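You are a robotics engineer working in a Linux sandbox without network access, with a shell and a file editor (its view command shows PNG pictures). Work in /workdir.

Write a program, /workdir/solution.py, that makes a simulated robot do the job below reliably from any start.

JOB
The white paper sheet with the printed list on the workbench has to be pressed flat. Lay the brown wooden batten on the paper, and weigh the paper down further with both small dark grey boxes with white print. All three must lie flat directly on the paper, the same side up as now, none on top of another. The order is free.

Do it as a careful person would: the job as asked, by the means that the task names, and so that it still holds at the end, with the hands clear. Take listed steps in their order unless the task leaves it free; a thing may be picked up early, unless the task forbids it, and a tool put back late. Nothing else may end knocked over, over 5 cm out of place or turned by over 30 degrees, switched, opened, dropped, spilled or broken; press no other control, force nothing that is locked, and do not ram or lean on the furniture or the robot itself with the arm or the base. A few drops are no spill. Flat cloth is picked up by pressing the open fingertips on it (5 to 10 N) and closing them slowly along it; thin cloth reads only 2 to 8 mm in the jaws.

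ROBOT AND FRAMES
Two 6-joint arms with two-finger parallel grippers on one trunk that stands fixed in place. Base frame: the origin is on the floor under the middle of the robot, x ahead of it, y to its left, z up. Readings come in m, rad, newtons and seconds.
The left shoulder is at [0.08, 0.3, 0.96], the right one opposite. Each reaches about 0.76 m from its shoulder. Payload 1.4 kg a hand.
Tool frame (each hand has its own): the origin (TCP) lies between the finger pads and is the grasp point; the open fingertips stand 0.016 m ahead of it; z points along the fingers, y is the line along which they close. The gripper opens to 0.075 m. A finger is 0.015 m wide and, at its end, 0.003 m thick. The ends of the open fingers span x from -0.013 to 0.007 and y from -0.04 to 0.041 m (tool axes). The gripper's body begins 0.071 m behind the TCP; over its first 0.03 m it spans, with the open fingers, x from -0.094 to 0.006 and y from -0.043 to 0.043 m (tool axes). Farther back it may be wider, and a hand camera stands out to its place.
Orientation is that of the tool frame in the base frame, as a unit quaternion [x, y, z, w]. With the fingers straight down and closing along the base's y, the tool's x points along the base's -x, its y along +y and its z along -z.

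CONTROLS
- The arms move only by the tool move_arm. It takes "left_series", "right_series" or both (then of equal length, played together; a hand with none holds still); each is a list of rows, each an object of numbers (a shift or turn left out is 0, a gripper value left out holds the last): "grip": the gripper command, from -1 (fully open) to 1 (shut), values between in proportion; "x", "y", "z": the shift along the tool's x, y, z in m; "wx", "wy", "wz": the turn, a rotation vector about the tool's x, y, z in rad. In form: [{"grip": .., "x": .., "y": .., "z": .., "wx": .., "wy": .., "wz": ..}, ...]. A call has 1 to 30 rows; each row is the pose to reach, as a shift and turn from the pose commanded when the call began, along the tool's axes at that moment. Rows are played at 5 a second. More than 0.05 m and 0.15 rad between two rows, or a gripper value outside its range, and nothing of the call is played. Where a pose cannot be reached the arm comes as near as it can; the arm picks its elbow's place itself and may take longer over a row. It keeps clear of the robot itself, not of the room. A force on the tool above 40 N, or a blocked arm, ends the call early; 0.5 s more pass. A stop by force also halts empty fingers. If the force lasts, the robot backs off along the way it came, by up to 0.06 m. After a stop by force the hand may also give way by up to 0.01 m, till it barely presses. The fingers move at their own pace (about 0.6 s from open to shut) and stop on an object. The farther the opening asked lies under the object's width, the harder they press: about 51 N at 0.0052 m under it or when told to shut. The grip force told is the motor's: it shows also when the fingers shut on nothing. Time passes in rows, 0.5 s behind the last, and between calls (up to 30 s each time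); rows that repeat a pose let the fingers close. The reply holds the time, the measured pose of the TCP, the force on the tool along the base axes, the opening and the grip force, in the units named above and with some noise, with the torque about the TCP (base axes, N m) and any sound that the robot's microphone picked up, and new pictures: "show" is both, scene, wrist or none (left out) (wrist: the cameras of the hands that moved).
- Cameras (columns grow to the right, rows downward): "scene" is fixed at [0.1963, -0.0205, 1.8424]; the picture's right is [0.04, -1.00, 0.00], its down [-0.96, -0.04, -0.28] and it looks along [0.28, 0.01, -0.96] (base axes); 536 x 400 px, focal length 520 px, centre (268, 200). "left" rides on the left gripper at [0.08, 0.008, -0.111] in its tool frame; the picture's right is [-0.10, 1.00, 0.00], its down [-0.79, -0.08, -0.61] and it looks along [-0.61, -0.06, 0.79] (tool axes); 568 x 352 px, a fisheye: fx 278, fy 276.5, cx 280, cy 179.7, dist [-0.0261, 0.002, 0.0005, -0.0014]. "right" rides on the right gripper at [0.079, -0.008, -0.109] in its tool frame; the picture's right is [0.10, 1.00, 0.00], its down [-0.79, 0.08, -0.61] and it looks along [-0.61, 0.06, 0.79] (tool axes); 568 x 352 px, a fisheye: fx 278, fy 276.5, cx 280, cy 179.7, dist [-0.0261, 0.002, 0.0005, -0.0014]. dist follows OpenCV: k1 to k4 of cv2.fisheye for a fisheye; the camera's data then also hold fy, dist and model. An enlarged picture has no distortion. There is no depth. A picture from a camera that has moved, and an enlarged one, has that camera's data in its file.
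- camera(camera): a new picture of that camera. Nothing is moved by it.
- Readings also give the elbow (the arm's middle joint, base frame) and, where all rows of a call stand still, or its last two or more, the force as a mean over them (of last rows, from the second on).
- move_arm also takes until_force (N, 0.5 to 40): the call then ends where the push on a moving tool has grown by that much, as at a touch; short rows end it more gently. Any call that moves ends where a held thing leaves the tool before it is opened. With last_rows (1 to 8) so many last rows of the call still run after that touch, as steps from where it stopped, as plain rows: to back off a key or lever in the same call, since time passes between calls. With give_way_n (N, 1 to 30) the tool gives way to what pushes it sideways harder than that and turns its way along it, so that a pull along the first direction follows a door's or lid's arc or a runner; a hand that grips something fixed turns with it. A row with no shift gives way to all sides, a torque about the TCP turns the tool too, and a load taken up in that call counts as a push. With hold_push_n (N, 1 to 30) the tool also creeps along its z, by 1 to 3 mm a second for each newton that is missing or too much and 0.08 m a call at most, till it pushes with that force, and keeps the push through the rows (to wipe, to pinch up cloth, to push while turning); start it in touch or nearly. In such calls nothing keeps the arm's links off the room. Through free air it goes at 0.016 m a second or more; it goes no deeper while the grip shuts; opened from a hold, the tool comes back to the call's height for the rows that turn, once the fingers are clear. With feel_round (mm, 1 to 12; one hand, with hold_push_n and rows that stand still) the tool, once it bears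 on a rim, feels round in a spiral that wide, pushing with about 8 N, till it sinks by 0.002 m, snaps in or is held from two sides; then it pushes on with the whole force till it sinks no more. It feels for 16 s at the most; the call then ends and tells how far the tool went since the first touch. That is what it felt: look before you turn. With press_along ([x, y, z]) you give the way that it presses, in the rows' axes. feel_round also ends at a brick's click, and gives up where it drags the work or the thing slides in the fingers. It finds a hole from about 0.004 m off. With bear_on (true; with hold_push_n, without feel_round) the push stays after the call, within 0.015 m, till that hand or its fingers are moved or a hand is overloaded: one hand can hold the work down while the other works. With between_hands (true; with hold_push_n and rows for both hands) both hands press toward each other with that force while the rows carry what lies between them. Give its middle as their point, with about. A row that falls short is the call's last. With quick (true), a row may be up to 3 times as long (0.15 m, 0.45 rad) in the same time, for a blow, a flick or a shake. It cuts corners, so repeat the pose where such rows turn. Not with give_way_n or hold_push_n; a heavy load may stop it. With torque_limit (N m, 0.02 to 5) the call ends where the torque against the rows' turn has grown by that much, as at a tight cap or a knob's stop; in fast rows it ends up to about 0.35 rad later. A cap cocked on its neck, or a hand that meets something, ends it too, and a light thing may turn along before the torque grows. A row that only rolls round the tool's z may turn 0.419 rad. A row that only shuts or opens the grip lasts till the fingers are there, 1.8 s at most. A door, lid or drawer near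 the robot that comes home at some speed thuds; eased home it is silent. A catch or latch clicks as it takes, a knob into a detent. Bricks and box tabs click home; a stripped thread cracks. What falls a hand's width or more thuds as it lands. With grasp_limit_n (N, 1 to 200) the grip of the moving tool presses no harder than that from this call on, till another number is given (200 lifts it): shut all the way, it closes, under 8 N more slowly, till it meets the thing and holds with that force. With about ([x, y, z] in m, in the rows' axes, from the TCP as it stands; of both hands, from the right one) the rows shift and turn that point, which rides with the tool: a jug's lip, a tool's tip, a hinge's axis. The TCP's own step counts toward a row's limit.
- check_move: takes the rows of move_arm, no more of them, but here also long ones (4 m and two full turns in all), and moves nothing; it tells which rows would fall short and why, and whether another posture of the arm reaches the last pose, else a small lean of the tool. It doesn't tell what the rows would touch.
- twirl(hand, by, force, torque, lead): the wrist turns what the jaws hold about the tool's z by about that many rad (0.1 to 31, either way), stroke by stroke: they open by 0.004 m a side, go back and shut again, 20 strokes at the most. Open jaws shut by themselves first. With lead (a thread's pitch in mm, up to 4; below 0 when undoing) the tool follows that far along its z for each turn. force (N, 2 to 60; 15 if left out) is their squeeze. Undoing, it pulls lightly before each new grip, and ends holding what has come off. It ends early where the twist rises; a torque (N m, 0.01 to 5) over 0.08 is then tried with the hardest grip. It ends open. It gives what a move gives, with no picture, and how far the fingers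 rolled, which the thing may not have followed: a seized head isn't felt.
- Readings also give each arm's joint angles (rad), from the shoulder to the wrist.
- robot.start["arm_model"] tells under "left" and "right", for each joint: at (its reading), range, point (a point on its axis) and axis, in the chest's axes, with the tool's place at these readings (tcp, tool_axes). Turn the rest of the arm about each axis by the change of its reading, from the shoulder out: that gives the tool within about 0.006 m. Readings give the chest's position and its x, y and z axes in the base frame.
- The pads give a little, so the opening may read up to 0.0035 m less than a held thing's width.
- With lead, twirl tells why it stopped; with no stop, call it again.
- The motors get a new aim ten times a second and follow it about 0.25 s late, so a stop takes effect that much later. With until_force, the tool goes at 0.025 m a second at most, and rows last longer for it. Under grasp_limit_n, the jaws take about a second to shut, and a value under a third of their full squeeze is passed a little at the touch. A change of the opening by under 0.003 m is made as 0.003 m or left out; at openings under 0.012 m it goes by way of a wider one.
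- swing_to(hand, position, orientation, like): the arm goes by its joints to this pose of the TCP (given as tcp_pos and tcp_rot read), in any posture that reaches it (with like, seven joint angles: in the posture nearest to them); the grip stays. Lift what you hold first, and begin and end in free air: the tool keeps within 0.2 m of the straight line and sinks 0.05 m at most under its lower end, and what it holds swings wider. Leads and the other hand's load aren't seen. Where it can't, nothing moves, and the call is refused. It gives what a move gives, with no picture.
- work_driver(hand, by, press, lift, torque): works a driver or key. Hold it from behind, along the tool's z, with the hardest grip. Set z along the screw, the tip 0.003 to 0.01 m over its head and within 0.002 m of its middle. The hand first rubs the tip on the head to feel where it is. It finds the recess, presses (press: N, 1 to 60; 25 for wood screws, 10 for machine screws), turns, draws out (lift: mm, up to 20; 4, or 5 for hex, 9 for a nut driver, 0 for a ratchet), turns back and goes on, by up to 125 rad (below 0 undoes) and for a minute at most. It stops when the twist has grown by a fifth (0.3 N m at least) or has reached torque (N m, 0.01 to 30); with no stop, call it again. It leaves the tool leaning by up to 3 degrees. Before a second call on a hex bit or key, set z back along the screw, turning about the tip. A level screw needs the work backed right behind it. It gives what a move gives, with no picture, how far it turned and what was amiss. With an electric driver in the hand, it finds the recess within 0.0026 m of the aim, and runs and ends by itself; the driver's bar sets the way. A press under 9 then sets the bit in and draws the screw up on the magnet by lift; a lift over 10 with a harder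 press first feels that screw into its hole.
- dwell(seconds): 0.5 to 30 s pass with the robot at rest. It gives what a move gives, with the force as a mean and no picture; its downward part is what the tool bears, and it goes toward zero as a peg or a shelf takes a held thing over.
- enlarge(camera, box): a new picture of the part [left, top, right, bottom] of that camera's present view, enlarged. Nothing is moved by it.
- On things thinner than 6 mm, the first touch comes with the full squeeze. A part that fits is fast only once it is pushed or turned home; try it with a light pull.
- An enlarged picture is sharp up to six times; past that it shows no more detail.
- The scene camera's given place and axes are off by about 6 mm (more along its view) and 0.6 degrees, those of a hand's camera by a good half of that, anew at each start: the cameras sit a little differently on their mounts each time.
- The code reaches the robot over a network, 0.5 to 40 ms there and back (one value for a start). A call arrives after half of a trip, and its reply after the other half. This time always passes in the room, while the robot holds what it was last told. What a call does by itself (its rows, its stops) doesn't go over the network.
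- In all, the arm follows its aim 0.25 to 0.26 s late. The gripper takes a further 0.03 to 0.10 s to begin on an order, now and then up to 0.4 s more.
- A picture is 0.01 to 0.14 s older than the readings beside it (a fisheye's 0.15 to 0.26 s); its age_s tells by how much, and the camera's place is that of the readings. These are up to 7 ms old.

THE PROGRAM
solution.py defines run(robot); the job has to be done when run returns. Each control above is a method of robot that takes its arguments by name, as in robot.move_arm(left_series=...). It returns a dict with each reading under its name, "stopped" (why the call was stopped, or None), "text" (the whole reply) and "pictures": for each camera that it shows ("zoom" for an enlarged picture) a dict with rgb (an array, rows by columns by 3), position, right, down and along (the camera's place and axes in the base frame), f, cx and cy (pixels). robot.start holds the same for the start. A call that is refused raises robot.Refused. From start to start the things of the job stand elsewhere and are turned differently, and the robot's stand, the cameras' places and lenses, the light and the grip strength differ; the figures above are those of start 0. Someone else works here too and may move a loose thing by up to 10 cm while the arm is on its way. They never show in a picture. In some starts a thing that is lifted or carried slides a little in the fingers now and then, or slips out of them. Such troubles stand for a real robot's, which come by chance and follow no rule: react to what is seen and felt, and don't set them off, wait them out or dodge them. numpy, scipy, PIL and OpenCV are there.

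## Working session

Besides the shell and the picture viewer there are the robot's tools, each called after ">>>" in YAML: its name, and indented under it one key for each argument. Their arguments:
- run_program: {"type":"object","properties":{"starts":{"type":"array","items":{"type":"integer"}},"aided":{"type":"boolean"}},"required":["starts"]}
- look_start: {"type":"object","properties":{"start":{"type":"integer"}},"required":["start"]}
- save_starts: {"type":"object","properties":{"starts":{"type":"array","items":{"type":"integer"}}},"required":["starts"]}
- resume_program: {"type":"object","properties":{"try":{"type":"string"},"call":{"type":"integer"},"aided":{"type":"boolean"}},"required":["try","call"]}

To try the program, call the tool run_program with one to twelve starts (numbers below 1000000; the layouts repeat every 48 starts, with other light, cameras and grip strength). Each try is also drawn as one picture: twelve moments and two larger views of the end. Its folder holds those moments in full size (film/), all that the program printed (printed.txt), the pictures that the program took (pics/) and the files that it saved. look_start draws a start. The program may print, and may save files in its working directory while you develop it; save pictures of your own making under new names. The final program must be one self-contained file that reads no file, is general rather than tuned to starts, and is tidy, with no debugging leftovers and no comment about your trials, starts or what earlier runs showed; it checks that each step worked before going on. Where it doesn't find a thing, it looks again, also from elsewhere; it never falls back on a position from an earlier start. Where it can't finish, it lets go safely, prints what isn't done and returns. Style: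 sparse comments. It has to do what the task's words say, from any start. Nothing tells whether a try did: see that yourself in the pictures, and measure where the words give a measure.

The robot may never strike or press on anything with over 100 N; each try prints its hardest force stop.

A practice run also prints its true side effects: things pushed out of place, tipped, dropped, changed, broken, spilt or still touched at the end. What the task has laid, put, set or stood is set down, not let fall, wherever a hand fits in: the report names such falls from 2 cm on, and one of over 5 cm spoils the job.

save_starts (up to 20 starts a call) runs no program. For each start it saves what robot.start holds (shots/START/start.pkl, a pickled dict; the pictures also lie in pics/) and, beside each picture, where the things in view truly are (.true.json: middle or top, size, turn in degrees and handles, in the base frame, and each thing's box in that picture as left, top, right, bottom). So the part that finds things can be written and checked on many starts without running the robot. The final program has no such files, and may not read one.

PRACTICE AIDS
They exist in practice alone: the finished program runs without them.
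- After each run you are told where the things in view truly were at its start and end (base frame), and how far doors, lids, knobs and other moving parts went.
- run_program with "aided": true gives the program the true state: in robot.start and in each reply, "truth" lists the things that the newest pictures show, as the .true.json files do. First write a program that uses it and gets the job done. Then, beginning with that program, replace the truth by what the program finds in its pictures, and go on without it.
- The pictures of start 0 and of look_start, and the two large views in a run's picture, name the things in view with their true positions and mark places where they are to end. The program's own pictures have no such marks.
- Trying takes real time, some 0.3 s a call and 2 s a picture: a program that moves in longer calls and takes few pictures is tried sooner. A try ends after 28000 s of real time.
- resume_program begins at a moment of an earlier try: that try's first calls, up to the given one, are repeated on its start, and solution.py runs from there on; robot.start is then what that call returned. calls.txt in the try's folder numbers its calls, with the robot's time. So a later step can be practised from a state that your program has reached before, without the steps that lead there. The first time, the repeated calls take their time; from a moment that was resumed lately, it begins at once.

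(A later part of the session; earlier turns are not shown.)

```bash
cd /workdir && cat src/c_arm.py
```

```text
# ---------------------------------------------------------------- arms

UPPER_ARM, FOREARM, WRIST, ELBOW_OFFSET = 0.264, 0.2523, 0.074, 0.2402
WRIST_TO_TCP = np.array([0.0435, 0.0, 0.1666])
JOINT_LOW = np.array([-2.583, -1.5359, 0.035, -1.5359, 0.035, -2.0595])
JOINT_HIGH = np.array([3.019, 2.0595, 3.054, 1.5359, 3.1067, 2.0595])
JOINT_FRICTION = np.radians([0.17, 0.75, 0.25, 0.3, 0.3, 0.3])
JOINT_STIFFNESS = np.array([80.0, 80.0, 80.0, 12.0, 10.0, 10.0])
OPEN = 0.075
SQUEEZE = {"box": 28, "batten": 45}
# How far the true hand may be from the read one: joint zeros, the arm's base, and a rest that changes with posture.
ARM_ERROR = spread([0.025] * 6, 0.010, 0.010, 0.004, 0.003, 0.003, 0.01, [0.002] * 3, [0.012] * 3)


class Retry(Exception):
    """A step didn't go as planned; the bench has to be looked at anew."""


def hand_axes(heading, tilt, roll=0.0):
    """Fingers down, swung by tilt toward the heading."""
    return about(2, heading) @ about(1, np.pi - np.asarray(tilt)) @ about(2, roll)


def finger_points(opening):
    """Points on both fingers (first axis), in the tool frame; the first four of each are at its tip."""
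    points = []
    for z, back, thickness in ((0.016, -0.010, 0.003), (0.0, -0.021, 0.005), (-0.02, -0.036, 0.009),
                               (-0.036, -0.055, 0.016), (-0.055, -0.094, 0.028)):
        points += [(x, opening / 2 + y, z) for x in (0.006, back) for y in (0, thickness)]
        points += [((0.006 + back) / 2, opening / 2 + thickness, z)] * (z < 0)
    return np.array([points, np.multiply(points, (1, -1, 1))])


RAIL = np.array(list(itertools.product((0.006, -0.04, -0.094), (-0.046, 0, 0.046), (-0.073,))))
HAND_BODY = np.vstack([RAIL, list(itertools.product((0.078, 0.1), (-0.019, 0.019), (-0.111, -0.133))),
                       list(itertools.product((-0.01, -0.08), (-0.035, 0.035), (-0.13, -0.18, -0.24))),
                       [(0.045, 0, -0.11)]])


class Arm:
    def __init__(self, robot, side):
        self.robot, self.side, self.sign = robot, side, 1 if side == "left" else -1
        self.base = np.array([0.06, 0.3 * self.sign, 0.96])
        self.reply = robot.start
        self.aim, self.aim_known = self.read_pose(), False
        self.trim, self.moving, self.push = np.zeros(6), np.zeros(6), np.zeros(3)
        self.error, self.error_cov = np.zeros(len(ARM_ERROR)), ARM_ERROR.copy()
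        self.last_seen = self.read_pose()
        self.finger_pictures = [robot.start["pictures"][side]]
        self.mount = self.given_mount = inverse(self.aim) @ View(self.finger_pictures[0]).pose

    def forward(self, q):
        q = np.moveaxis(q, -1, 0)
        pose = pose_of(self.base) @ about(2, -self.sign * q[0]) @ pose_of((0.02, 0, 0))
        for angle, length in ((q[1], UPPER_ARM), (q[2] - ELBOW_OFFSET, FOREARM), (q[3] + ELBOW_OFFSET, WRIST)):
            pose = pose @ about(1, angle) @ pose_of((0, 0, length))
        return pose @ about(0, self.sign * (np.pi / 2 - q[4])) @ about(2, -self.sign * q[5]) @ pose_of(WRIST_TO_TCP)

    def backward(self, pose):
        """Joint angles for a pose, and how far the arm is from full stretch."""
        x, z = pose[..., :3, 0], pose[..., :3, 2]
        wrist = pose[..., :3, 3] - pose[..., :3, :3] @ WRIST_TO_TCP - self.base
        yaw = np.arctan2(wrist[..., 1], wrist[..., 0])
        cos, sin = np.cos(yaw), np.sin(yaw)
        swing = np.arcsin(np.clip(z[..., 1] * cos - z[..., 0] * sin, -1, 1))
        pitch = np.arctan2(z[..., 0] * cos + z[..., 1] * sin, z[..., 2]) % (2 * np.pi)
        out = np.hypot(wrist[..., 0], wrist[..., 1]) - 0.02 - WRIST * np.sin(pitch)
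        up = wrist[..., 2] - WRIST * np.cos(pitch)
        span = np.hypot(out, up)
        bend = np.arccos(np.clip((span ** 2 - UPPER_ARM ** 2 - FOREARM ** 2) / (2 * UPPER_ARM * FOREARM), -1, 1))
        shoulder = np.arctan2(out, up) - np.arctan2(FOREARM * np.sin(bend), UPPER_ARM + FOREARM * np.cos(bend))
        unrolled = np.stack([cos * np.cos(pitch), sin * np.cos(pitch), -np.sin(pitch)], -1)
        roll = np.arctan2((x * np.cross(z, unrolled)).sum(-1), (x * unrolled).sum(-1))
        elbow = bend + ELBOW_OFFSET
        return np.stack([-self.sign * yaw, shoulder, elbow, pitch - shoulder - elbow,
                         np.pi / 2 + self.sign * swing, -self.sign * roll], -1), UPPER_ARM + FOREARM - span

    def read_pose(self):
        return pose_of(self.reply[f"{self.side}_tcp_pos"],
                       Rotation.from_quat(self.reply[f"{self.side}_tcp_rot"]).as_matrix())

    def joints(self):
        return self.backward(self.read_pose())[0]

    def opening(self):
        return self.reply[f"{self.side}_grip_width"]

    def pose_with(self, error, q):
        return nudged(np.eye(4), error[6:12]) @ self.forward(q + error[:6]) @ nudged(np.eye(4), error[12:18])

    def pose(self):
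        """Where the hand truly is, as far as its camera has told."""
        return self.pose_with(self.error, self.joints())

    def solve(self, poses):
        base, tool = (inverse(nudged(np.eye(4), self.error[k:k + 6])) for k in (6, 12))
        q, stretch = self.backward(base @ poses @ tool)
        return q - self.error[:6], stretch

    def slack(self, poses):
        """How far within reach the poses are (m); negative where they are not."""
        q, stretch = self.solve(poses)
        limits = np.minimum(q - JOINT_LOW, JOINT_HIGH - q).min(-1)
        return np.minimum(stretch - 0.005, np.where(stretch > 0, (limits - 0.05) * 0.2, 1))

    def drawn_in(self, poses):
        """The poses, moved toward the shoulder as far as it takes to reach them."""
        for _ in range(3):
            inward = (self.base - poses[..., :3, 3] + poses[..., :3, :3] @ WRIST_TO_TCP) * (1, 1, 0)
            lacking = np.maximum(0.0052 - self.solve(poses)[1], 0)
            poses = shifted(poses, inward * (lacking / np.linalg.norm(inward, axis=-1))[..., None])
        return poses

    def yield_to(self, q, force):
        """How far the soft joints give when the fingertips push with this force."""
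        tips = self.forward(q[:, None] + np.vstack([np.zeros(6), 1e-5 * np.eye(6)])) @ (0, 0, 0.016, 1)
        return np.einsum("njk,nk->nj", (tips[:, 1:, :3] - tips[:, :1, :3]) / 1e-5, force) / JOINT_STIFFNESS

    def send(self, poses, grip=None, **options):
        aims = [self.aim]
        for pose in poses:
            step = step_between(aims[-1], pose)
            aims.extend(line(aims[-1], pose, 1 + int(max(np.linalg.norm(step[:3]) / 0.045, np.linalg.norm(step[3:]) / 0.14))))
        for first in range(1, len(aims), 30):
            rows = []
            for step in inverse(self.aim) @ aims[first:first + 30]:
                rows.append(dict(zip(("x", "y", "z", "wx", "wy", "wz"), step_between(np.eye(4), step).tolist())))
                if grip is not None:
                    rows[-1]["grip"] = float(np.clip(1 - 2 * grip / OPEN, -1, 1))
            self.reply = self.robot.move_arm(**{f"{self.side}_series": rows}, **options)
            self.aim = aims[first:first + 30][-1]
            if self.reply["stopped"] or "out of reach" in self.reply["text"]:
                log_line(self.reply["text"]) #D
                self.aim, self.aim_known, self.trim, self.push = self.read_pose(), False, np.zeros(6), np.zeros(3)
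                raise Retry(self.reply["stopped"] or "a pose was out of reach")

    def follow(self, poses, pace=0.025, grip=None, push=None, touching=False):
        """Goes through the poses, pace (m) a row, leading each joint by its friction and by the push (N), which stays."""
        poses = self.drawn_in(np.reshape(poses, (-1, 4, 4)))
        corners = np.vstack([self.joints(), self.solve(poses)[0].clip(JOINT_LOW + 0.03, JOINT_HIGH - 0.03)])
        moves = np.linalg.norm(np.diff(self.forward(corners)[:, :3, 3], axis=0), axis=1)
        times = np.cumsum(np.r_[0, np.maximum(moves / pace, np.abs(np.diff(corners, axis=0)).sum(1) / 0.12) + 1e-6])
        change = np.zeros(3) if push is None else push - self.push
        ramp = 1 + int(np.linalg.norm(change))
        ticks = np.linspace(0, times[-1], max(int(times[-1]) + 1, ramp) + 1)
        q = np.column_stack([np.interp(ticks, times, column) for column in corners.T])
        lead, start = [], q[0]
        for row in q[1:]:
            began = np.abs(row - start) > 0.001
            self.moving, start = np.where(began, np.sign(row - start), self.moving), np.where(began, row, start)
            lead.append(self.moving * JOINT_FRICTION + self.trim)
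        pushes = self.push + np.outer(np.minimum(np.arange(1, len(q)) / ramp, 1), change)
        aims, self.push = q[1:] + lead + self.yield_to(q[1:], pushes), pushes[-1]
        aims[:, 2] = np.maximum(aims[:, 2], ELBOW_OFFSET + 0.22)
        self.send(self.forward(np.vstack([aims, aims[-1]])), grip)
        if not touching:
            gain = np.clip(q[-1, 2] - ELBOW_OFFSET, 0.4, 1) / 2
            self.trim = np.clip(self.trim + gain * (q[-1] - self.joints()), -0.03, 0.03)
        log_move(self, poses[-1], q[-1]) #D

    def go(self, pose, pace, **options):
        self.follow(line(self.pose(), pose), pace, **options)

    def settle(self, pose):
        for _ in range(4):
            miss = (inverse(self.drawn_in(pose)) @ self.pose())[:3, 3]
            if np.linalg.norm(miss / (0.004, 0.002, 0.004)) > 1:
                self.follow(pose, 0.006)

    def set_grip(self, opening, kind="box"):
        self.send(np.array([self.aim] * 5), opening, grasp_limit_n=SQUEEZE[kind])

    def park(self, aside=0.0):
        pose = pose_of((0.30 - aside / 2, self.sign * (0.33 + aside), 1.0)) @ hand_axes(0, 0.3)
        self.follow(pose, 0.03, OPEN, np.zeros(3))
        if not self.aim_known:
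            self.reply = self.robot.swing_to(hand=self.side, position=pose[:3, 3].tolist(),
                                             orientation=Rotation.from_matrix(pose[:3, :3]).as_quat().tolist())
            self.aim, self.aim_known, self.trim = pose, True, np.zeros(6)

    def view(self):
        self.send(self.aim[None], show="wrist")
        picture = self.reply["pictures"][self.side]
        if self.opening() > OPEN - 0.001 and len(self.finger_pictures) < 4:
            self.finger_pictures.append(picture)
            self.find_mount()
        view = View(picture, self.pose() @ self.mount)
        for part in (*finger_points(self.opening()), RAIL * (1, 1.3, 0.86)):
            view.ignore(apply(inverse(self.mount), part))
        view.usable[300:, 100:470] = 0
        return view

    def find_mount(self):
        """Finds how the camera sits from the fingers, which stay sharp when its pictures are averaged."""
        mean = np.exp(np.mean([np.log(picture["rgb"] + 10.0) for picture in self.finger_pictures], axis=0)) - 10
        fit = EdgeFit(View(dict(self.finger_pictures[0], rgb=mean)), ["fingers"],
                      lambda x: inverse(nudged(self.given_mount, x))[None],
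                      spread([0.003] * 3, [0.003] * 3)).run((4, 2))
        log_line("   mount", self.side, fit.x * 1000, fit.matched / fit.seen) #D
        if fit.matched[0] > 0.6 * fit.seen[0]:
            self.mount = nudged(self.given_mount, fit.x)

    def locate(self, view, things, held, share):
        """Fits the hand's error and the lying things to a picture; it is good if this share of their edges is found."""
        q, count = self.joints(), len(self.error)
        travel = step_between(self.last_seen, self.read_pose()) * np.repeat((1, 0.2), 3)
        keep = np.r_[np.ones(12), np.full(6, 0.9 * np.exp(-np.linalg.norm(travel) / 0.15))]
        error, cov = self.error * keep, self.error_cov * np.outer(keep, keep) + ARM_ERROR * (1.01 - keep ** 2)

        def moved(x):
            return [Thing(thing.kind, slid(thing.pose, step)) for thing, step in zip(things, x[count:].reshape(-1, 3))]

        def poses(x):
            to_camera = inverse(self.pose_with(error + x[:count], q) @ self.mount)
            return np.array([to_camera @ thing.pose for thing in moved(x)] +
                            [inverse(self.mount) @ thing.pose for thing in held])

        leeway = [spread(0.002, 0.002, 0.001 / HALF[thing.kind][0]) for thing in things]
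        fit = EdgeFit(view, [thing.kind for thing in things], poses, block_diag(cov, *leeway),
                      [thing.kind for thing in held]).run((7, 4, 2))
        good = fit.matched.sum() > share * fit.seen.sum() + 7
        if good:
            self.error, self.error_cov, self.last_seen = error + fit.x[:count], fit.cov[:count, :count], self.read_pose()
        log_fit(self, view, things, held, poses(fit.x), fit, good) #D
        return good, fit, moved(fit.x)

    def find_in_hand(self, view, held, others):
        """The held thing (its pose in the tool frame) as the picture shows it; it may have slid down."""
        def fitted(sag, doubt):
            pose = shifted(held.pose, -sag * self.pose()[2, :3] * (1, 0, 1))
            fit = EdgeFit(view, [held.kind], lambda x: inverse(self.mount) @ np.array([nudged(pose, x), *around]),
                          spread(0.005, 0.001, 0.005, 0.015, 0.05, 0.015), [other.kind for other in others]).run((7, 4, 2))
            log_line("   in hand", fit.x[:3] * 1000, np.degrees(fit.x[3:]), fit.matched, fit.seen, sag) #D
            return fit.matched[0] / (fit.seen[0] + 12) - doubt, nudged(pose, fit.x)

        around = [inverse(self.pose()) @ other.pose for other in others]
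        options = (0.5, held.pose), fitted(0, 0), fitted(0.016, 0.12)
        return Thing(held.kind, max(options, key=lambda option: option[0])[1])
```

```bash
cd /workdir && cat src/d_plan.py
```

```text
# ---------------------------------------------------------------- planning

GRIP_OFFSETS = {"box": (0.0, -0.010, -0.018, -0.027, -0.036, -0.043), "batten": (0.0, -0.03, -0.055, 0.03, 0.055, -0.075, -0.095)}
GRIP_TILTS = np.radians((-12, 3, 15, 25, 33, 39, 45, 50, 55))
LIFT = 0.030
HEIGHTS = (LIFT, 0.048, 0.07)
CLEAR_OF_TOP = 0.036
SKIN = 0.004
STRIDE = 0.0015

# Hold and tools are tool poses in the thing's frame.
Carry = namedtuple("Carry", "arm index hold target final")
Push = namedtuple("Push", "arm index tools after")
Rake = namedtuple("Rake", "arm index tools after carry")
# In the tool frame: four edges from tips to roots, points that must not touch, and points best kept over the bench.
# Leans are the ways to hold it: tilt and roll (degrees), and height over the bench.
Pusher = namedtuple("Pusher", "tips roots untouched borne opening span leans")


def hold_at(kind, flip, tilt, offset):
    """A level grasp across the thing's width, as low as the hand's camera lets it be."""
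    height = np.maximum(0.0235, 0.0125 + 0.1 * np.sin(tilt) - 0.111 * np.cos(tilt))
    return about(2, flip) @ pose_of(np.stack([offset, 0 * offset, height - HALF[kind][2]], -1)) @ hand_axes(0, tilt)


def holds_for(kind):
    """All grasps on a thing, and how much each is disliked."""
    flip, tilt, offset = np.array(list(itertools.product((0, np.pi), GRIP_TILTS, GRIP_OFFSETS[kind]))).T
    return hold_at(kind, flip, tilt, offset), 0.3 * (tilt / tilt.max()) ** 6 + 0.3 * (offset / (0.8 * HALF[kind][0] - 0.002)) ** 2


def shut_fingers():
    tips, roots = (np.array([(x, y, z) for x in (0.006, back) for y in (-side, side)])
                   for back, side, z in ((-0.010, 0.002, 0.016), (-0.070, 0.022, -0.055)))
    leans = [(38, 0, 0.009), (48, 0, 0.011), (57, 90, 0.009), (57, -90, 0.009), (68, 90, 0.016), (68, -90, 0.016)]
    return Pusher(tips, roots, np.vstack([*finger_points(0)[:, -10:], HAND_BODY]), np.zeros((0, 3)), 0, 0.045, leans)


def held_batten():
    hold = hold_at("batten", 0, GRIP_TILTS[-1], GRIP_OFFSETS["batten"][-1])
    corners = apply(inverse(hold), HALF["batten"] * [(1, 1, -1), (1, -1, -1), (-1, -1, -1), (-1, 1, -1)])
    untouched = np.vstack([*finger_points(OPEN), HAND_BODY])
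    return Pusher(corners, np.roll(corners, 1, 0), untouched, corners.mean(0)[None], release_opening("batten"), 0.12,
                  [(np.degrees(GRIP_TILTS[-1]), 0, 0)])


def backed_off(tools, height):
    """The tool poses raised by this height and drawn back along the fingers."""
    back = -tools[..., :3, 2] * (1, 1, 0) / np.maximum(-tools[..., 2:3, 2], 0.65)
    return shifted(tools, height * (UP + back))


def rim_of(kind):
    """Points along the lower edges of a thing."""
    a, b, c = HALF[kind]
    along, across = np.linspace(-a, a, int(a / 0.008) + 1), np.linspace(-b, b, int(b / 0.008) + 1)
    return np.array([(x, y, -c) for x in along for y in (-b, b)] + [(x, y, -c) for x in (-a, a) for y in across[1:-1]])


def release_opening(kind):
    return min(OPEN, 2 * HALF[kind][1] + 0.014)


def on_paper(thing, paper):
    beyond = np.abs(apply(inverse(paper.pose), corners_of(thing))[:, :2]).max(0) - HALF["paper"][:2]
    return beyond[0] < (0.022 if thing.kind == "batten" else 0.002) and beyond[1] < 0.002


def same_place(thing, other):
    return thing.kind == other.kind and distance_to(other.kind, other.pose, corners_of(thing)).max() < 0.005


def due(things, paper):
    """The indices of the things that don't lie on the paper, or not clear of the others."""
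    def overlaps(thing):
        rim = apply(thing.pose, rim_of(thing.kind) * (1, 1, 0))
        return any(distance_to(other.kind, other.pose, rim).min() < -0.005 for other in things if other is not thing)

    return [index for index, thing in enumerate(things) if not on_paper(thing, paper) or overlaps(thing)]


def ways(start, turns, end, height):
    """Poses of a thing on ways between two places: straight or bowed, turning early or late."""
    share, rise = np.linspace(0, 1, 25), np.linspace(LIFT, height, 4)
    chord = (end - start)[:3, 3] * (1, 1, 0)
    across = np.cross(UP, chord) / (np.linalg.norm(chord) + 0.01)
    for bow, timing, turn in itertools.product((0, 0.04, -0.04, 0.08, -0.08), (1, 0.5, 2.5), turns):
        middles = np.r_[start[:2, 3], end[2, 3]] + np.outer(share, chord) + np.outer(bow * np.sin(np.pi * share), across)
        flat = pose_of(middles) @ about(2, yaw_of(start) + turn * share ** timing)
        yield shifted(flat[np.r_[[0] * 4, :25, [24] * 4]], np.outer(np.r_[rise, [height] * 25, rise[::-1]], UP))


def no_tighter(gaps):
    """Whether the gaps along a way stay open, or as open as at its ends."""
    return gaps.min() >= min(0, gaps[0], gaps[-1]) - 0.001


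def pushing_edges(pusher, half, tools):
    """The pusher's edges up to a thing's top, seen from above in its frame (complex numbers)."""
    tips, roots = apply(tools, pusher.tips), apply(tools, pusher.roots)
    share = np.clip((half[2] - tips[..., 2]) / np.maximum((roots - tips)[..., 2], 1e-6), 0.01, 1)
    return tips[..., :2] @ (1, 1j), share * ((roots - tips)[..., :2] @ (1, 1j))


def nearest_contact(half, tips, edges):
    """The point of a rectangle, SKIN under its rim, that is nearest to the edges, and the way from them to it."""
    a, b = half[:2] - SKIN
    corners = np.array([a + 1j * b, a - 1j * b, -a + 1j * b, -a - 1j * b])
    share = np.clip(((corners - tips[..., None]) / edges[..., None]).real, 0, 1)
    on_edge = np.hstack([tips, (tips[..., None] + share * edges[..., None]).reshape(-1, 16)])
    on_rim = on_edge.real.clip(-a, a) + 1j * on_edge.imag.clip(-b, b)
    nearest = np.arange(len(tips)), np.abs(on_rim - on_edge).argmin(1)
    return on_rim[nearest], (on_rim - on_edge)[nearest] + 1e-12


def pushed(half, tips, edges, way, friction):
    """The shifts and turns (x, y, yaw) that a sliding thing has made after every tenth stride of the edges."""
    middle, yaw, stages, gyration = 0 * way, np.zeros(len(way)), [], (half[:2] ** 2).sum()
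    for stride in range(71):
        turn = np.exp(1j * yaw)
        point, gap = nearest_contact(half, (tips + (stride * STRIDE * way - middle)[:, None]) / turn[:, None],
                                     edges / turn[:, None])
        normal = gap / np.abs(gap)
        lever = 1j * (point - SKIN * normal)
        sticking = way / turn - lever * (way / turn * lever.conj()).real / (gyration + np.abs(lever) ** 2)
        force = normal * np.exp(1j * np.angle(sticking / normal).clip(-friction, friction))
        spin = (force * lever.conj()).real / gyration
        amount = np.maximum(SKIN - np.abs(gap), 0) / ((force + spin * lever) / normal).real
        middle, yaw = middle + turn * force * amount, yaw + spin * amount
        if stride % 10 == 0:
            stages.append(np.column_stack([middle.real, middle.imag, yaw]))
    return np.stack(stages, 1)


def planar(steps):
    return pose_of(steps * (1, 1, 0)) @ about(2, steps[..., 2])


class Planner:
    """Chooses the next move. Efforts under 1 stand for grasps that can be made."""

    def __init__(self, arms, bench, paper, things, setbacks, raking):
        self.arms, self.bench, self.paper, self.things = arms, bench, paper, things
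        self.rake_beyond = 0.62 if raking or setbacks > 1 else 0.70
        self.due = due(things, paper)
        self.variety, self.least_gain = 0.2 * max(setbacks - 1, 0), 0.15 - 0.2 * max(setbacks - 1, 0)
        self.random = np.random.default_rng(int(arms[0].reply["time_s"] + arms[1].reply["time_s"]))

    def others(self, index, things=None):
        return [thing for other, thing in enumerate(things or self.things) if other != index]

    def distance(self, poses):
        return np.min([np.linalg.norm((poses[..., :3, 3] - arm.base)[..., :2], axis=-1) for arm in self.arms], axis=0)

    def room(self, points, obstacles):
        gaps = [distance_to(thing.kind, thing.pose, points) for thing in obstacles]
        return np.min([self.bench.clear_of_clutter(points), *gaps], axis=(0, -1))

    def off_paper(self, rims):
        """How far these outlines keep off the paper, seen from above."""
        return (np.abs(apply(inverse(self.paper.pose), rims)) - HALF["paper"])[..., :2].max(-1).min(-1)

    def hand_room(self, tools, opening, obstacles):
        fingers, body = apply(tools, np.vstack(finger_points(opening))), apply(tools, HAND_BODY)
        return np.min([self.room(fingers, obstacles) - 0.005, self.room(body, obstacles) - 0.008,
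                       body[..., 2].min(-1) - BENCH_Z - 0.007], axis=0)

    def efforts(self, arm, kind, poses, obstacles, opening):
        """The effort of each grasp (last axis) on a thing at these poses."""
        holds, dislike = holds_for(kind)
        tools = poses[..., None, :, :] @ holds
        away = backed_off(tools, CLEAR_OF_TOP)
        margin = np.min([arm.slack(stage) for stage in (tools, shifted(tools, UP * LIFT), away)], axis=0)
        near = margin > -0.03
        room = np.minimum(*(self.hand_room(stage[near], opening, obstacles) for stage in (tools, away)))
        margin[near] = np.where(room < 0, np.minimum(margin[near], 0) + np.maximum(room, -0.02), margin[near])
        effort = np.interp(dislike + 15 * (0.03 - margin.clip(0, 0.03)), (0, 0.7, 1.4), (0, 0.7, 0.99))
        return effort + (margin < 0.003) + 25 * np.maximum(-margin, 0)

    def beyond_grasp(self, thing):
        return min(self.efforts(arm, thing.kind, thing.pose, [], OPEN).min() for arm in self.arms) >= 1

    def far(self, index):
        thing = self.things[index]
        return thing.kind == "box" and self.distance(thing.pose) > self.rake_beyond and self.beyond_grasp(thing)

    def places(self, kind, side, end):
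        """Poses on the paper: the batten along one long edge, the boxes in the corners at the other."""
        if kind == "batten":
            u, v, yaw = 0, side * 0.051, np.array([0, np.pi])
        else:
            yaw = np.radians(np.arange(0, 360, 15))
            extent = np.abs(about(2, yaw)[:, :2, :2]) @ HALF[kind][:2]
            u, v = end * (0.090 - extent[:, 0]), -side * (0.068 - extent[:, 1])
        return pose_of(self.paper.pose[:3, 3] * (1, 1, 0)) @ about(2, yaw_of(self.paper.pose)) @ lying(kind, u, v, yaw)

    def placing(self, kind, places, obstacles):
        """The effort by arm, place and grasp."""
        askew = 0.15 * np.abs(np.sin(2 * (yaw_of(places) - yaw_of(self.paper.pose))))
        askew += 9 * (self.room(apply(places, rim_of(kind)), obstacles) < 0.010)
        return np.array([self.efforts(arm, kind, places, obstacles, release_opening(kind)) + askew[:, None]
                         for arm in self.arms])

    def remaining(self, kind, poses, placing, obstacles):
        """Roughly how many more moves it takes before a thing at these poses can be carried to its place."""
        picking = np.array([self.efforts(arm, kind, poses, obstacles, OPEN) for arm in self.arms])
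        distance = self.distance(poses)[:, None] - HALF[kind][0] + HALF["box"][0]
        picking = np.where(picking < 1, picking, np.maximum(picking, np.interp(distance, (0.72, 0.75), (0, 5))) +
                           np.interp(distance, (0.64, 0.71, 1.01), (0, 2.8, 30)))
        best = placing.min(1)[:, None]
        direct = np.where(best < 1, picking + 0.5 * best, 99).min((0, 2))
        return np.minimum(direct, picking.min((0, 2)) + 1.3 + 0.5 * best.min()) + 99 * (best.min() >= 1)

    def passes(self, kind, poses, obstacles, offset=0.0):
        """Whether a thing keeps clear along these poses, even if it droops; never over the clutter nor beyond the bench."""
        rim = rim_of(kind)
        rims = apply(poses, rim - np.outer(0.25 * np.maximum(np.abs(rim[:, 0] - offset) - 0.11, 0), UP))
        return (no_tighter(self.room(rims, obstacles) - 0.014) and no_tighter(self.room(rims * (1, 1, 0), []) - 0.01) and
                no_tighter(self.bench.inside(poses[:, :3, 3]) - 0.03))

    def crowding(self, thing, laid, obstacles):
        """What it costs that others lie in the way of a low carry, or of a hand that has to push the thing first."""
        turn = (yaw_of(laid.pose) - yaw_of(thing.pose) + np.pi / 2) % np.pi - np.pi / 2
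        low = any(self.passes(thing.kind, way, obstacles) for way in ways(thing.pose, [turn], laid.pose, LIFT))
        inward = min((arm.base - thing.pose[:3, 3] for arm in self.arms), key=np.linalg.norm) * (1, 1, 0)
        lane = thing.pose[:3, 3] + np.outer(np.linspace(0, 0.35, 12), inward)
        blocking = sum(distance_to(other.kind, other.pose, lane).min() < 0.07 for other in obstacles)
        return 1.5 * (not low) + self.beyond_grasp(thing) * blocking

    def first_steps(self):
        """Which thing to take next and where to, best first, judged by whole orders of laying."""
        indices, steps = range(len(self.things)), {}
        orders = [order for count in indices for order in itertools.permutations(indices, count + 1)
                  if set(self.due) <= set(order)]
        for side, end in itertools.product((-1, 1), repeat=2):
            after = {(): (0, self.things)}
            for order in orders:
                for count, index in enumerate(order):
                    total, things = after[order[:count]]
                    if order[:count + 1] in after:
                        continue
                    thing, obstacles = things[index], self.others(index, things)
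                    places = self.places(thing.kind, side, end * (-1) ** index)
                    placing = self.placing(thing.kind, places, obstacles)
                    laid = Thing(thing.kind, places[placing.min((0, 2)).argmin()])
                    cost = self.remaining(thing.kind, thing.pose[None], placing, obstacles)[0]
                    cost += self.crowding(thing, laid, obstacles) + 1
                    if index not in self.due:
                        cost += 1 if np.linalg.norm((laid.pose - thing.pose)[:2, 3]) > 0.025 else 999
                    after[order[:count + 1]] = (total + cost * (1 - 0.02 * count),
                                                [laid if other == index else things[other] for other in indices])
                key = order[0], side, end * (-1) ** order[0] * (self.things[order[0]].kind == "box")
                steps[key] = min(steps.get(key, 9999), after[order][0])
        log_line("  steps", sorted((round(float(v), 2), k) for k, v in steps.items())[:5]) #D
        ranked = sorted(steps, key=steps.get)
        urgent = [next(step for step in ranked if step[0] == index) for index in self.due if self.far(index)]
        return urgent + [step for step in ranked if step not in urgent and (step == ranked[0] or step[0] in self.due)]

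    def carry_path(self, arm, kind, hold, start, end, obstacles, heights=HEIGHTS):
        """Tool poses that take a lifted thing over the bench, as low as the way allows; None if there are none."""
        turn = (yaw_of(end) - yaw_of(start) + np.pi) % (2 * np.pi) - np.pi
        for height in heights:
            for way in ways(start, (turn, turn - 2 * np.pi * np.sign(turn)), end, height):
                tools = arm.drawn_in(way @ hold)
                if (arm.slack(tools).min() > -0.002 and np.abs(np.diff(arm.solve(tools)[0], axis=0)).max() < 0.7 and
                        self.passes(kind, tools @ inverse(hold), obstacles, hold[0, 3]) and
                        no_tighter(self.hand_room(tools, 2 * HALF[kind][1], obstacles) - 0.004)):
                    return tools
        return None

    def best_carry(self, index, targets, costs, final):
        """The lowest and cheapest carry that has a free way; costs go by arm, target and grasp."""
        thing, holds = self.things[index], holds_for(self.things[index].kind)[0]
        ranks = np.argsort(costs + self.variety * self.random.random(costs.shape), axis=None)[:16]
        for height, rank in itertools.product(HEIGHTS, ranks):
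            arm, target, hold = np.unravel_index(rank, costs.shape)
            if costs[arm, target, hold] < 50 and self.carry_path(self.arms[arm], thing.kind, holds[hold], thing.pose,
                                                                 targets[target], self.others(index), [height]) is not None:
                return costs[arm, target, hold], Carry(self.arms[arm], index, holds[hold], targets[target], final)
        return np.inf, None

    def best_relay(self, index, picking, placing):
        """A carry to a free spot from where the thing is easier to take on."""
        kind, obstacles = self.things[index].kind, self.others(index)
        spots = lying(kind, *self.random.uniform((0.36, -0.3, -np.pi), (0.72, 0.3, np.pi), (3000, 3)).T)
        rims = apply(spots, rim_of(kind))
        spots = spots[(self.bench.inside(rims).min(1) > 0.012) & (self.room(rims, obstacles) > 0.02)][:500]
        setting = np.array([self.efforts(arm, kind, spots, obstacles, release_opening(kind)) for arm in self.arms])
        costs = np.where((setting < 1) & (picking < 1), 0.5 * (setting + picking), 99)
        left = self.remaining(kind, np.vstack([self.things[index].pose[None], spots]), placing, obstacles)
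        costs += (np.where(left[0] - left[1:] > self.least_gain, left[1:], 99) + 0.6 +
                  0.3 * (self.off_paper(apply(spots, rim_of(kind))) < 0.01) +
                  np.linalg.norm((spots - self.things[index].pose)[:, :2, 3], axis=1))[:, None]
        return self.best_carry(index, spots, costs, False) if len(spots) else (np.inf, None)

    def push_starts(self, arm, thing, pusher, count=40000):
        """Random tool poses, in a thing's frame, with the pusher just beside it."""
        half = HALF[thing.kind]
        tilt, roll, height = self.random.choice(pusher.leans, count).T
        heading = np.arctan2(*(thing.pose[:3, 3] - arm.base)[1::-1]) + self.random.uniform(-1, 1, count)
        axes = hand_axes(heading - yaw_of(thing.pose), np.radians(tilt), np.radians(roll))
        tips = apply(axes, pusher.tips)
        spot = self.random.uniform(-1, 1, (count, 3)) * (half + pusher.span) - tips.mean(1)
        spot[:, 2] = height - half[2] - tips[..., 2].min(1)
        tools = shifted(axes, spot)
        gap = np.abs(nearest_contact(half, *pushing_edges(pusher, half, tools))[1]) - SKIN
        return tools[(gap > 0.008) & (gap < 0.015) & (arm.slack(thing.pose @ tools) > 0.001)][:1500]

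    def best_push(self, arm, index, placing, pusher, obstacles):
        thing, others = self.things[index], self.others(index)
        half, rim = HALF[thing.kind], rim_of(thing.kind)
        tools = np.repeat(self.push_starts(arm, thing, pusher), 4, 0)
        if not len(tools):
            return np.inf, None
        tips, edges = pushing_edges(pusher, half, tools)
        gap = nearest_contact(half, tips, edges)[1]
        way = gap / np.abs(gap) * np.exp(1j * self.random.uniform(-0.9, 0.9, len(tools)))
        stages = np.array([pushed(half, tips + miss * way[:, None], edges, way, friction)
                           for miss, friction in ((0, 0.2), (0.004j, 0.07), (-0.004j, 0.07))])
        lengths = 10 * STRIDE * np.arange(stages.shape[2])
        tools = shifted(tools[:, None], lengths[:, None] * np.column_stack([way.real, way.imag, 0 * way.real])[:, None])

        grid = np.array([0.008, 0.008, 0.12])
        cells, lookup = np.unique(np.rint(stages / grid).reshape(-1, 3), axis=0, return_inverse=True)
        lookup, poses = lookup.reshape(stages.shape[:3]), thing.pose @ planar(cells * grid)
        rims = apply(poses, rim)
        gaps = np.array([self.room(rims, others) - 0.012, self.bench.inside(poses[:, :3, 3]) - 0.045,
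                         self.off_paper(rims) - (-0.004 if self.far(index) else 0.008)])
        free = (gaps >= np.minimum(gaps[:, lookup[0, 0, 0], None], 0) - 0.001).all(0)
        slack = np.minimum.accumulate(arm.slack(thing.pose @ tools), 1)
        possible = np.logical_and.accumulate(free[lookup].all(0), 1) & (slack > 0.001)
        values, needed = np.full(len(cells), 99.0), np.unique(lookup[:, possible])
        for part in np.array_split(needed, 1 + len(needed) // 200):
            values[part] = self.remaining(thing.kind, poses[part], placing, others)
        left = values[lookup].mean(0)
        felt = np.linalg.norm(stages[0] * (1, 1, 0.07), axis=-1) > 0.012
        costs = np.where(possible & felt & (left[:, :1] - left > self.least_gain), left, np.inf)
        costs += 0.7 + 3 * lengths + 0.3 * (1 + tools[..., 2, 2]) + 12 * np.maximum(0.025 - slack, 0)
        costs += 0.6 * (self.bench.inside(apply(thing.pose @ tools[:, :1], pusher.borne)) < 0.02).any(-1)
        costs += self.variety * self.random.random((len(costs), 1))
        for rank in np.argsort(costs, axis=None)[:600]:
            option, last = np.unravel_index(rank, costs.shape)
            path, moved = tools[option, :last + 1], planar(stages[0, option, :last + 1])
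            stops = thing.pose @ np.vstack([path, backed_off(path[[0, -1]], CLEAR_OF_TOP)])
            sides = apply(stops, np.vstack(np.linspace(pusher.tips, pusher.roots, 12)))
            room = min(self.hand_room(stops, pusher.opening, obstacles).min(), self.room(sides, obstacles).min() - 0.006,
                       distance_to(thing.kind, moved, apply(path, pusher.untouched)).min() - 0.002)
            if costs[option, last] < 50 and room > 0:
                log_push(thing.pose @ moved[-1], tips[option], edges[option], way[option], last, costs[option, last]) #D
                return costs[option, last], Push(arm, index, path[[0, -1]], thing.pose @ moved[-1])
        return np.inf, None

    def best_rake(self, arm, index, placing):
        """A sweep of the batten that draws a far box nearer, or the move that brings the batten to hand for it."""
        batten = len(self.things) - 1
        cost, push = self.best_push(arm, index, placing, held_batten(), self.others(index)[:-1])
        if not push or self.things[batten].kind != "batten":
            return np.inf, None
        holds = holds_for("batten")[0]
        ends = [len(holds) // 2 - 1, len(holds) - 1]
        usable = np.full((len(self.arms), len(ends), len(holds)), 99)
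        usable[self.arms.index(arm), (0, 1), ends] = 0
        move = self.best_move(batten, self.things[index].pose @ push.tools[0] @ inverse(holds[ends]), usable)
        if isinstance(move, Carry) and move.final:
            return cost + 0.6, Rake(*push, move)
        return cost + 1.2 if move else np.inf, move

    def best_move(self, index, places, placing):
        """The carry to one of the places, or else the move that prepares it best, or None."""
        thing, obstacles = self.things[index], self.others(index)
        picking = np.array([self.efforts(arm, thing.kind, thing.pose[None], obstacles, OPEN) for arm in self.arms])
        _, move = self.best_carry(index, places, np.where((picking < 1) & (placing < 1), picking + placing, 99), True)
        if move:
            return move
        options = [self.best_relay(index, picking, placing)] if picking.min() < 1 else []
        if picking.min() >= 1 or self.off_paper(apply(thing.pose, rim_of(thing.kind))) > 0:
            options += [self.best_push(arm, index, placing, shut_fingers(), obstacles) for arm in self.arms]
            options += [self.best_rake(arm, index, placing) for arm in self.arms if self.far(index)]
        log_line("  prep", index, [round(float(o[0]), 2) for o in options]) #D
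        return min(options, key=lambda option: option[0], default=(np.inf, None))[1]

    def next_move(self):
        for index, side, end in self.first_steps()[:6]:
            kind = self.things[index].kind
            places = self.places(kind, side, end)
            move = self.best_move(index, places, self.placing(kind, places, self.others(index)))
            if move:
                return move
        return None
```

```bash
cd /workdir && cat src/e_job.py
```

```text
# ---------------------------------------------------------------- the job

WANTED = {"box": 2, "batten": 1, "paper": 1}
WEIGHT = {"box": 2.0, "batten": 1.3}
MOST_MOVES = 30


class Job:
    def __init__(self, robot):
        self.robot = robot
        self.arms = [Arm(robot, side) for side in ("left", "right")]
        self.bench, self.paper, self.things = None, None, []
        self.held = None
        self.setbacks, self.raking = 0, False

    def planner(self):
        return Planner(self.arms, self.bench, self.paper, self.things, self.setbacks, self.raking)

    def enlarged(self, view, things):
        pixels = view.project(np.vstack([corners_of(thing) for thing in things]))
        low = np.maximum(pixels.min(0) - 12, 0)
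        high = np.minimum(pixels.max(0) + 12, view.usable.shape[::-1])
        return View(self.robot.enlarge(camera="scene", box=[int(edge) for edge in (*low, *high)])["pictures"]["zoom"])

    def lookout(self, arm, target):
        """Takes the hand to where its camera sees the bench around the target."""
        toward = target[:2] - arm.base[:2]
        heading, distance = np.arctan2(toward[1], toward[0]), np.linalg.norm(toward)
        spot = arm.base[:2] + toward / distance * np.clip(distance - 0.07, 0.33, 0.45)
        arm.follow(pose_of((*spot, BENCH_Z + 0.12)) @ hand_axes(heading, 0.35), 0.03)
        return arm.view()

    def views(self):
        """Pictures of the bench, from ever more places."""
        for aside in (0.0, 0.12):
            if aside:
                for arm in self.arms:
                    arm.park(aside)
            view = View(self.robot.camera(camera="scene")["pictures"]["scene"])
            self.bench = Bench(view)
            yield view
        for arm, across in itertools.product(self.arms, (0.2, -0.1)):
            view = self.lookout(arm, np.array([0.6, arm.sign * across]))
            arm.park()
            yield view

    def survey(self):
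        found = []

        def missing(kind):
            return WANTED[kind] - sum(thing.kind == kind for thing in found)

        def solids():
            return [thing for thing in found if thing.kind != "paper"]

        def confirm(view, guesses):
            if guesses and view.dist is None:
                view = self.enlarged(view, [guess for guess, _ in guesses])
            for guess, likeness in guesses:
                taken = any(distance_to(thing.kind, thing.pose, guess.pose[None, :3, 3]) < 0 for thing in solids())
                if missing(guess.kind) and (guess.kind == "paper" or not taken):
                    thing, share = fit_lying(view, guess, solids())
                    log_line("   fit", guess.kind, round(float(likeness), 2), round(share, 2)) #D
                    if share + min(likeness, 0.5) > 0.75:
                        found.append(thing)
            log_survey(self, view, found) #D

        for view in self.views():
            guesses = [guess for kind, count in (("box", 3), ("batten", 1)) if missing(kind)
                       for guess in likely_places(view, self.bench, kind, count)]
            confirm(view, guesses + [(self.paper, 0.05)] * bool(self.paper and missing("paper")))
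            if missing("paper"):
                confirm(view, likely_places(view, self.bench, "paper", 1, solids()))
            if not any(map(missing, WANTED)):
                break
        self.bench.map_clutter(found)
        self.paper = next((thing for thing in found if thing.kind == "paper"), None)
        self.things = [thing for kind in ("box", "batten") for thing in found if thing.kind == kind]

    def look(self, arm, wanted, view=None):
        """Corrects the hand's pose and the things' from the hand camera; wanted (an index, -1 the paper) must be there."""
        everything = [*self.things, self.paper]
        lying_ones = [index for index in range(len(everything)) if not self.held or index != self.held[0]]
        share = 0.22 if self.setbacks else 0.32
        good, fit, seen = arm.locate(view or arm.view(), [everything[index] for index in lying_ones],
                                     self.held[1:] if self.held else (), share + 0.05)
        if wanted is not None:
            slot = lying_ones.index(wanted % len(everything))
            if fit.seen[slot] > 15 and (not good or fit.matched[slot] < share * fit.seen[slot] + 3):
                raise Retry(f"the {everything[wanted].kind} is not where it was")
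        if good:
            for index, thing in zip(lying_ones, seen):
                everything[index] = thing
            *self.things, self.paper = everything

    def take_bearings(self, arm):
        arm.error_cov = ARM_ERROR.copy()
        self.look(arm, None, self.lookout(arm, self.paper.pose[:3, 3]))
        arm.park()

    def approach(self, arm, index, tool, opening):
        """Brings the hand just over a tool pose at a thing, looking whether the thing is there."""
        arm.follow(backed_off(self.things[index].pose @ tool, 0.07), 0.03, opening)
        self.look(arm, index)
        for _ in range(3):
            arm.go(backed_off(self.things[index].pose @ tool, CLEAR_OF_TOP), 0.01)
            self.look(arm, index)
            over = arm.drawn_in(backed_off(self.things[index].pose @ tool, CLEAR_OF_TOP))
            if np.linalg.norm(step_between(over, arm.pose())[:2]) < 0.005:
                break

    def pick(self, arm, index, hold):
        self.approach(arm, index, hold, OPEN)
        kind, pose = self.things[index]
        if arm.slack(pose @ hold) < -0.002:
            raise Retry(f"the {kind} is out of reach")
        arm.go(pose @ hold, 0.006)
        arm.settle(pose @ hold)
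        log_line("  at grasp", (inverse(pose @ hold) @ arm.pose())[:3, 3] * 1000, "z", (arm.pose() - pose @ hold)[2, 3] * 1000) #D
        in_hand = inverse(arm.pose()) @ pose
        in_hand[1, 3] = 0
        arm.set_grip(0, kind)
        if abs(arm.opening() - 2 * HALF[kind][1]) > 0.006:
            raise Retry(f"the fingers missed the {kind}")
        self.held = index, Thing(kind, in_hand)
        arm.go(shifted(arm.pose(), UP * LIFT), 0.006, push=WEIGHT[kind] * UP)

    def holding(self, arm):
        return bool(self.held) and arm.opening() > 2 * HALF[self.held[1].kind][1] - 0.008

    def check_hold(self, arm, wanted=None):
        """Looks how the thing sits in the fingers now; returns the hold."""
        index, held = self.held
        view = arm.view()
        if not self.holding(arm):
            raise Retry(f"the {held.kind} slipped out")
        self.look(arm, wanted, view)
        self.held = index, arm.find_in_hand(view, held, self.things[:index] + self.things[index + 1:])
        return inverse(self.held[1].pose)

    def resting_tool(self, arm, target, planned):
        """The tool pose that has the held thing resting at the target, as level as the arm can hold it."""
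        kind, pose = self.held[1]
        for share in (0, 0.33, 0.67, 1):
            tool = target @ inverse(pose)
            tool = nudged(tool, step_between(tool, target @ planned) * np.repeat((0, share), 3))
            corners = corners_of(Thing(kind, tool @ pose))
            tool = shifted(tool, np.r_[target[:2, 3] - corners[:, :2].mean(0), BENCH_Z + 0.001 - corners[:, 2].min()])
            if arm.slack(tool) > -0.002 and apply(tool, HAND_BODY)[:, 2].min() > BENCH_Z + 0.008:
                break
        return tool

    def set_down(self, arm, tool):
        arm.go(shifted(tool, -0.002 * UP), 0.004, touching=True)
        arm.follow(shifted(tool, -0.002 * UP), push=np.zeros(3), touching=True)
        log_line("  down", step_between(tool, arm.pose())[:3] * 1000) #D
        arm.set_grip(release_opening(self.held[1].kind))
        self.held = None
        arm.go(backed_off(arm.pose(), CLEAR_OF_TOP + 0.006), 0.007, touching=True)

    def carry(self, move, beside=None):
        """Takes a thing to just over its target, which goes by the paper or by the thing beside it; returns the tool pose there."""
        def anchor():
            return self.paper.pose if beside is None else self.things[beside].pose

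        arm, index, planned, target, final = move
        kind, target = self.things[index].kind, inverse(anchor()) @ target
        self.pick(arm, index, planned)
        hold = self.check_hold(arm)
        start, planner = arm.pose() @ inverse(hold), self.planner()
        for way in (hold, planned):
            path = planner.carry_path(arm, kind, way, start, anchor() @ target, planner.others(index))
            if path is not None:
                break
        else:
            raise Retry("there is no way to the place")
        log_line("  carry height", (path[:, 2, 3].max() - path[0, 2, 3] + LIFT) * 1000) #D
        arm.follow(path, 0.015)
        for height in (0.012, 0.008, 0.008):
            self.check_hold(arm, -1 if final and beside is None else beside)
            tool = self.resting_tool(arm, anchor() @ target, planned)
            miss = step_between(tool, arm.pose())
            log_line("  over place", miss[:3] * 1000, np.degrees(miss[3:])) #D
            if np.linalg.norm(miss[:2]) < 0.004 and miss[2] < 0.016:
                break
            arm.go(shifted(tool, UP * height), 0.006)
        return tool

    def sweep(self, arm, start, index, tools):
        """Pushes from the start pose, a little farther than the soft joints lag, and returns the pose just clear again."""
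        way = self.things[index].pose[:3, :3] @ (tools[1] - tools[0])[:3, 3]
        lag = 0.006 * way / np.linalg.norm(way)
        if min(arm.slack(start), arm.slack(shifted(start, way))) < -0.006:
            raise Retry(f"the {self.things[index].kind} is out of reach")
        arm.go(start, 0.006)
        arm.settle(start)
        log_line("  at start", step_between(start, arm.pose())[:3] * 1000) #D
        arm.follow(line(start, shifted(start, way + lag)), 0.004, touching=True)
        log_line("  at end", step_between(shifted(start, way), arm.pose())[:3] * 1000); DEV["pushed"] = start, arm.pose() #D
        clear = shifted(start, way - 1.5 * lag)
        arm.follow(clear, 0.007, touching=True)
        return clear

    def make(self, move):
        arm = move.arm
        if isinstance(move, Carry):
            self.set_down(arm, self.carry(move))
        elif isinstance(move, Rake):
            start = shifted(self.carry(move.carry, move.index), 0.005 * UP)
            self.sweep(arm, start, move.index, move.tools)
            self.things[move.index] = Thing("box", move.after)
            arm.go(start, 0.012)
        else:
            self.approach(arm, move.index, move.tools[0], 0)
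            clear = self.sweep(arm, self.things[move.index].pose @ move.tools[0], move.index, move.tools)
            arm.follow(line(clear, backed_off(clear, CLEAR_OF_TOP)), 0.007)

    def withdraw(self, arm):
        """Puts back whatever the hand still holds and takes the hand off the bench."""
        if self.held:
            arm.set_grip(0, self.held[1].kind)
        if self.holding(arm):
            index, held = self.held
            hold, origin, planner = inverse(held.pose), self.things[index].pose, self.planner()
            if np.linalg.norm((origin @ hold - arm.pose())[:2, 3]) > 0.02:
                path = planner.carry_path(arm, held.kind, hold, arm.pose() @ held.pose, origin, planner.others(index))
                if path is None:
                    path = shifted(np.array([arm.pose(), *line(arm.pose(), origin @ hold, 10)]), 0.05 * UP)
                arm.follow(path, 0.015, push=WEIGHT[held.kind] * UP)
            self.set_down(arm, origin @ hold)
        self.held = None
        if 0.02 < arm.opening() and arm.reply[f"{arm.side}_grip_force"] > 1:
            arm.set_grip(min(OPEN, arm.opening() + 0.014))
        height = arm.pose()[2, 3] - BENCH_Z
        if height < 0.085:
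            arm.go(backed_off(arm.pose(), 0.09 - height), 0.012, push=np.zeros(3))
        arm.park()

    def attempt(self, step, *arguments):
        try:
            step(*arguments)
        except (Retry, self.robot.Refused) as reason:
            print(f"Trying anew: {reason}")
            log_line("RETRY", reason) #D
            return False
        return True

    def undone(self):
        if not self.paper:
            return ["the paper was not found"]
        return [f"a {self.things[index].kind} does not lie on the paper" for index in due(self.things, self.paper)] + \
               [f"a {kind} was not found" for kind in ("box", "batten")
                for _ in range(WANTED[kind] - sum(thing.kind == kind for thing in self.things))]

    def begin(self):
        for arm in self.arms:
            arm.send(line(arm.aim, shifted(arm.aim, 0.1 * UP)), OPEN)
            arm.park()
        self.survey()
        for arm in self.arms if self.paper else ():
            self.take_bearings(arm)

    def advance(self):
        """Makes one move and tells whether the bench shows it."""
        move = self.paper and due(self.things, self.paper) and self.planner().next_move()
        if not move:
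            self.attempt(self.survey)
            return False
        log_plan(self, move) #D
        before = self.things[move.index]
        self.raking |= isinstance(move, Rake)
        made = self.attempt(self.make, move)
        any(self.attempt(self.withdraw, move.arm) for _ in range(3))
        self.attempt(self.survey)
        log_result(self, move, before) #D
        if not made and self.setbacks and self.paper:
            self.attempt(self.take_bearings, move.arm)
        return made and not any(same_place(before, thing) for thing in self.things)

    def work(self):
        self.attempt(self.begin)
        for _ in range(MOST_MOVES):
            if not self.undone() or self.setbacks > 5:
                break
            self.setbacks = 0 if self.advance() else self.setbacks + 1


def run(robot):
    robot = log_start(robot) #D
    job = Job(robot)
    job.work()
    undone = job.undone()
    print(f"Not done: {'; '.join(undone)}." if undone else "The batten and both boxes lie on the paper.")
```

```bash
cd /workdir && cat my/two.sh my/brief.sh; sed -i 's/fitted(0.016, 0.12)/fitted(0.016, 0.16)/' src/c_arm.py && python3 my/build.py && tail -5 solution.py && ls runs | tail -5
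```

```text
#!/bin/bash
# usage: two.sh "a b" "c d"
(OMP_NUM_THREADS=1 python3 t_plan.py p0.png $1 > p0.txt &  OMP_NUM_THREADS=1 python3 t_plan.py p1.png $2 > p1.txt; wait); cut -c1-170 p0.txt p1.txt
python3 - <<'F'
import cv2,numpy as np
a=np.vstack([cv2.imread(f)[:270,:640] for f in('p0.png','p1.png')]); cv2.imwrite('t.png',cv2.resize(a,None,fx=2,fy=2,interpolation=cv2.INTER_NEAREST))
F
#!/bin/bash
for d in "$@"; do echo "== $d"; grep "PLAN\|RETRY" $d/dbg.txt | sed 's/; the commanded.*//' | cut -c1-${W:-150}; done
1439 lines
    near = [t for t in job.things if t.kind == before.kind]
    got = min(near, key=lambda t: np.linalg.norm((t.pose - DEV["end"])[:2, 3]), default=None)
    log_line("PLAN", DEV["call0"], DEV["head"], "got", got and _xy(got.pose))
    if got and not isinstance(move, Carry):
        DEV["fits"].append(dict(push=DEV["chosen"], kind=before.kind, before=before.pose, after=got.pose, tools=move.tools, real=DEV.pop("pushed", None), rake=isinstance(move, Rake)))
021_start46
021_start47
022_start30
022_start31
022_start4
```

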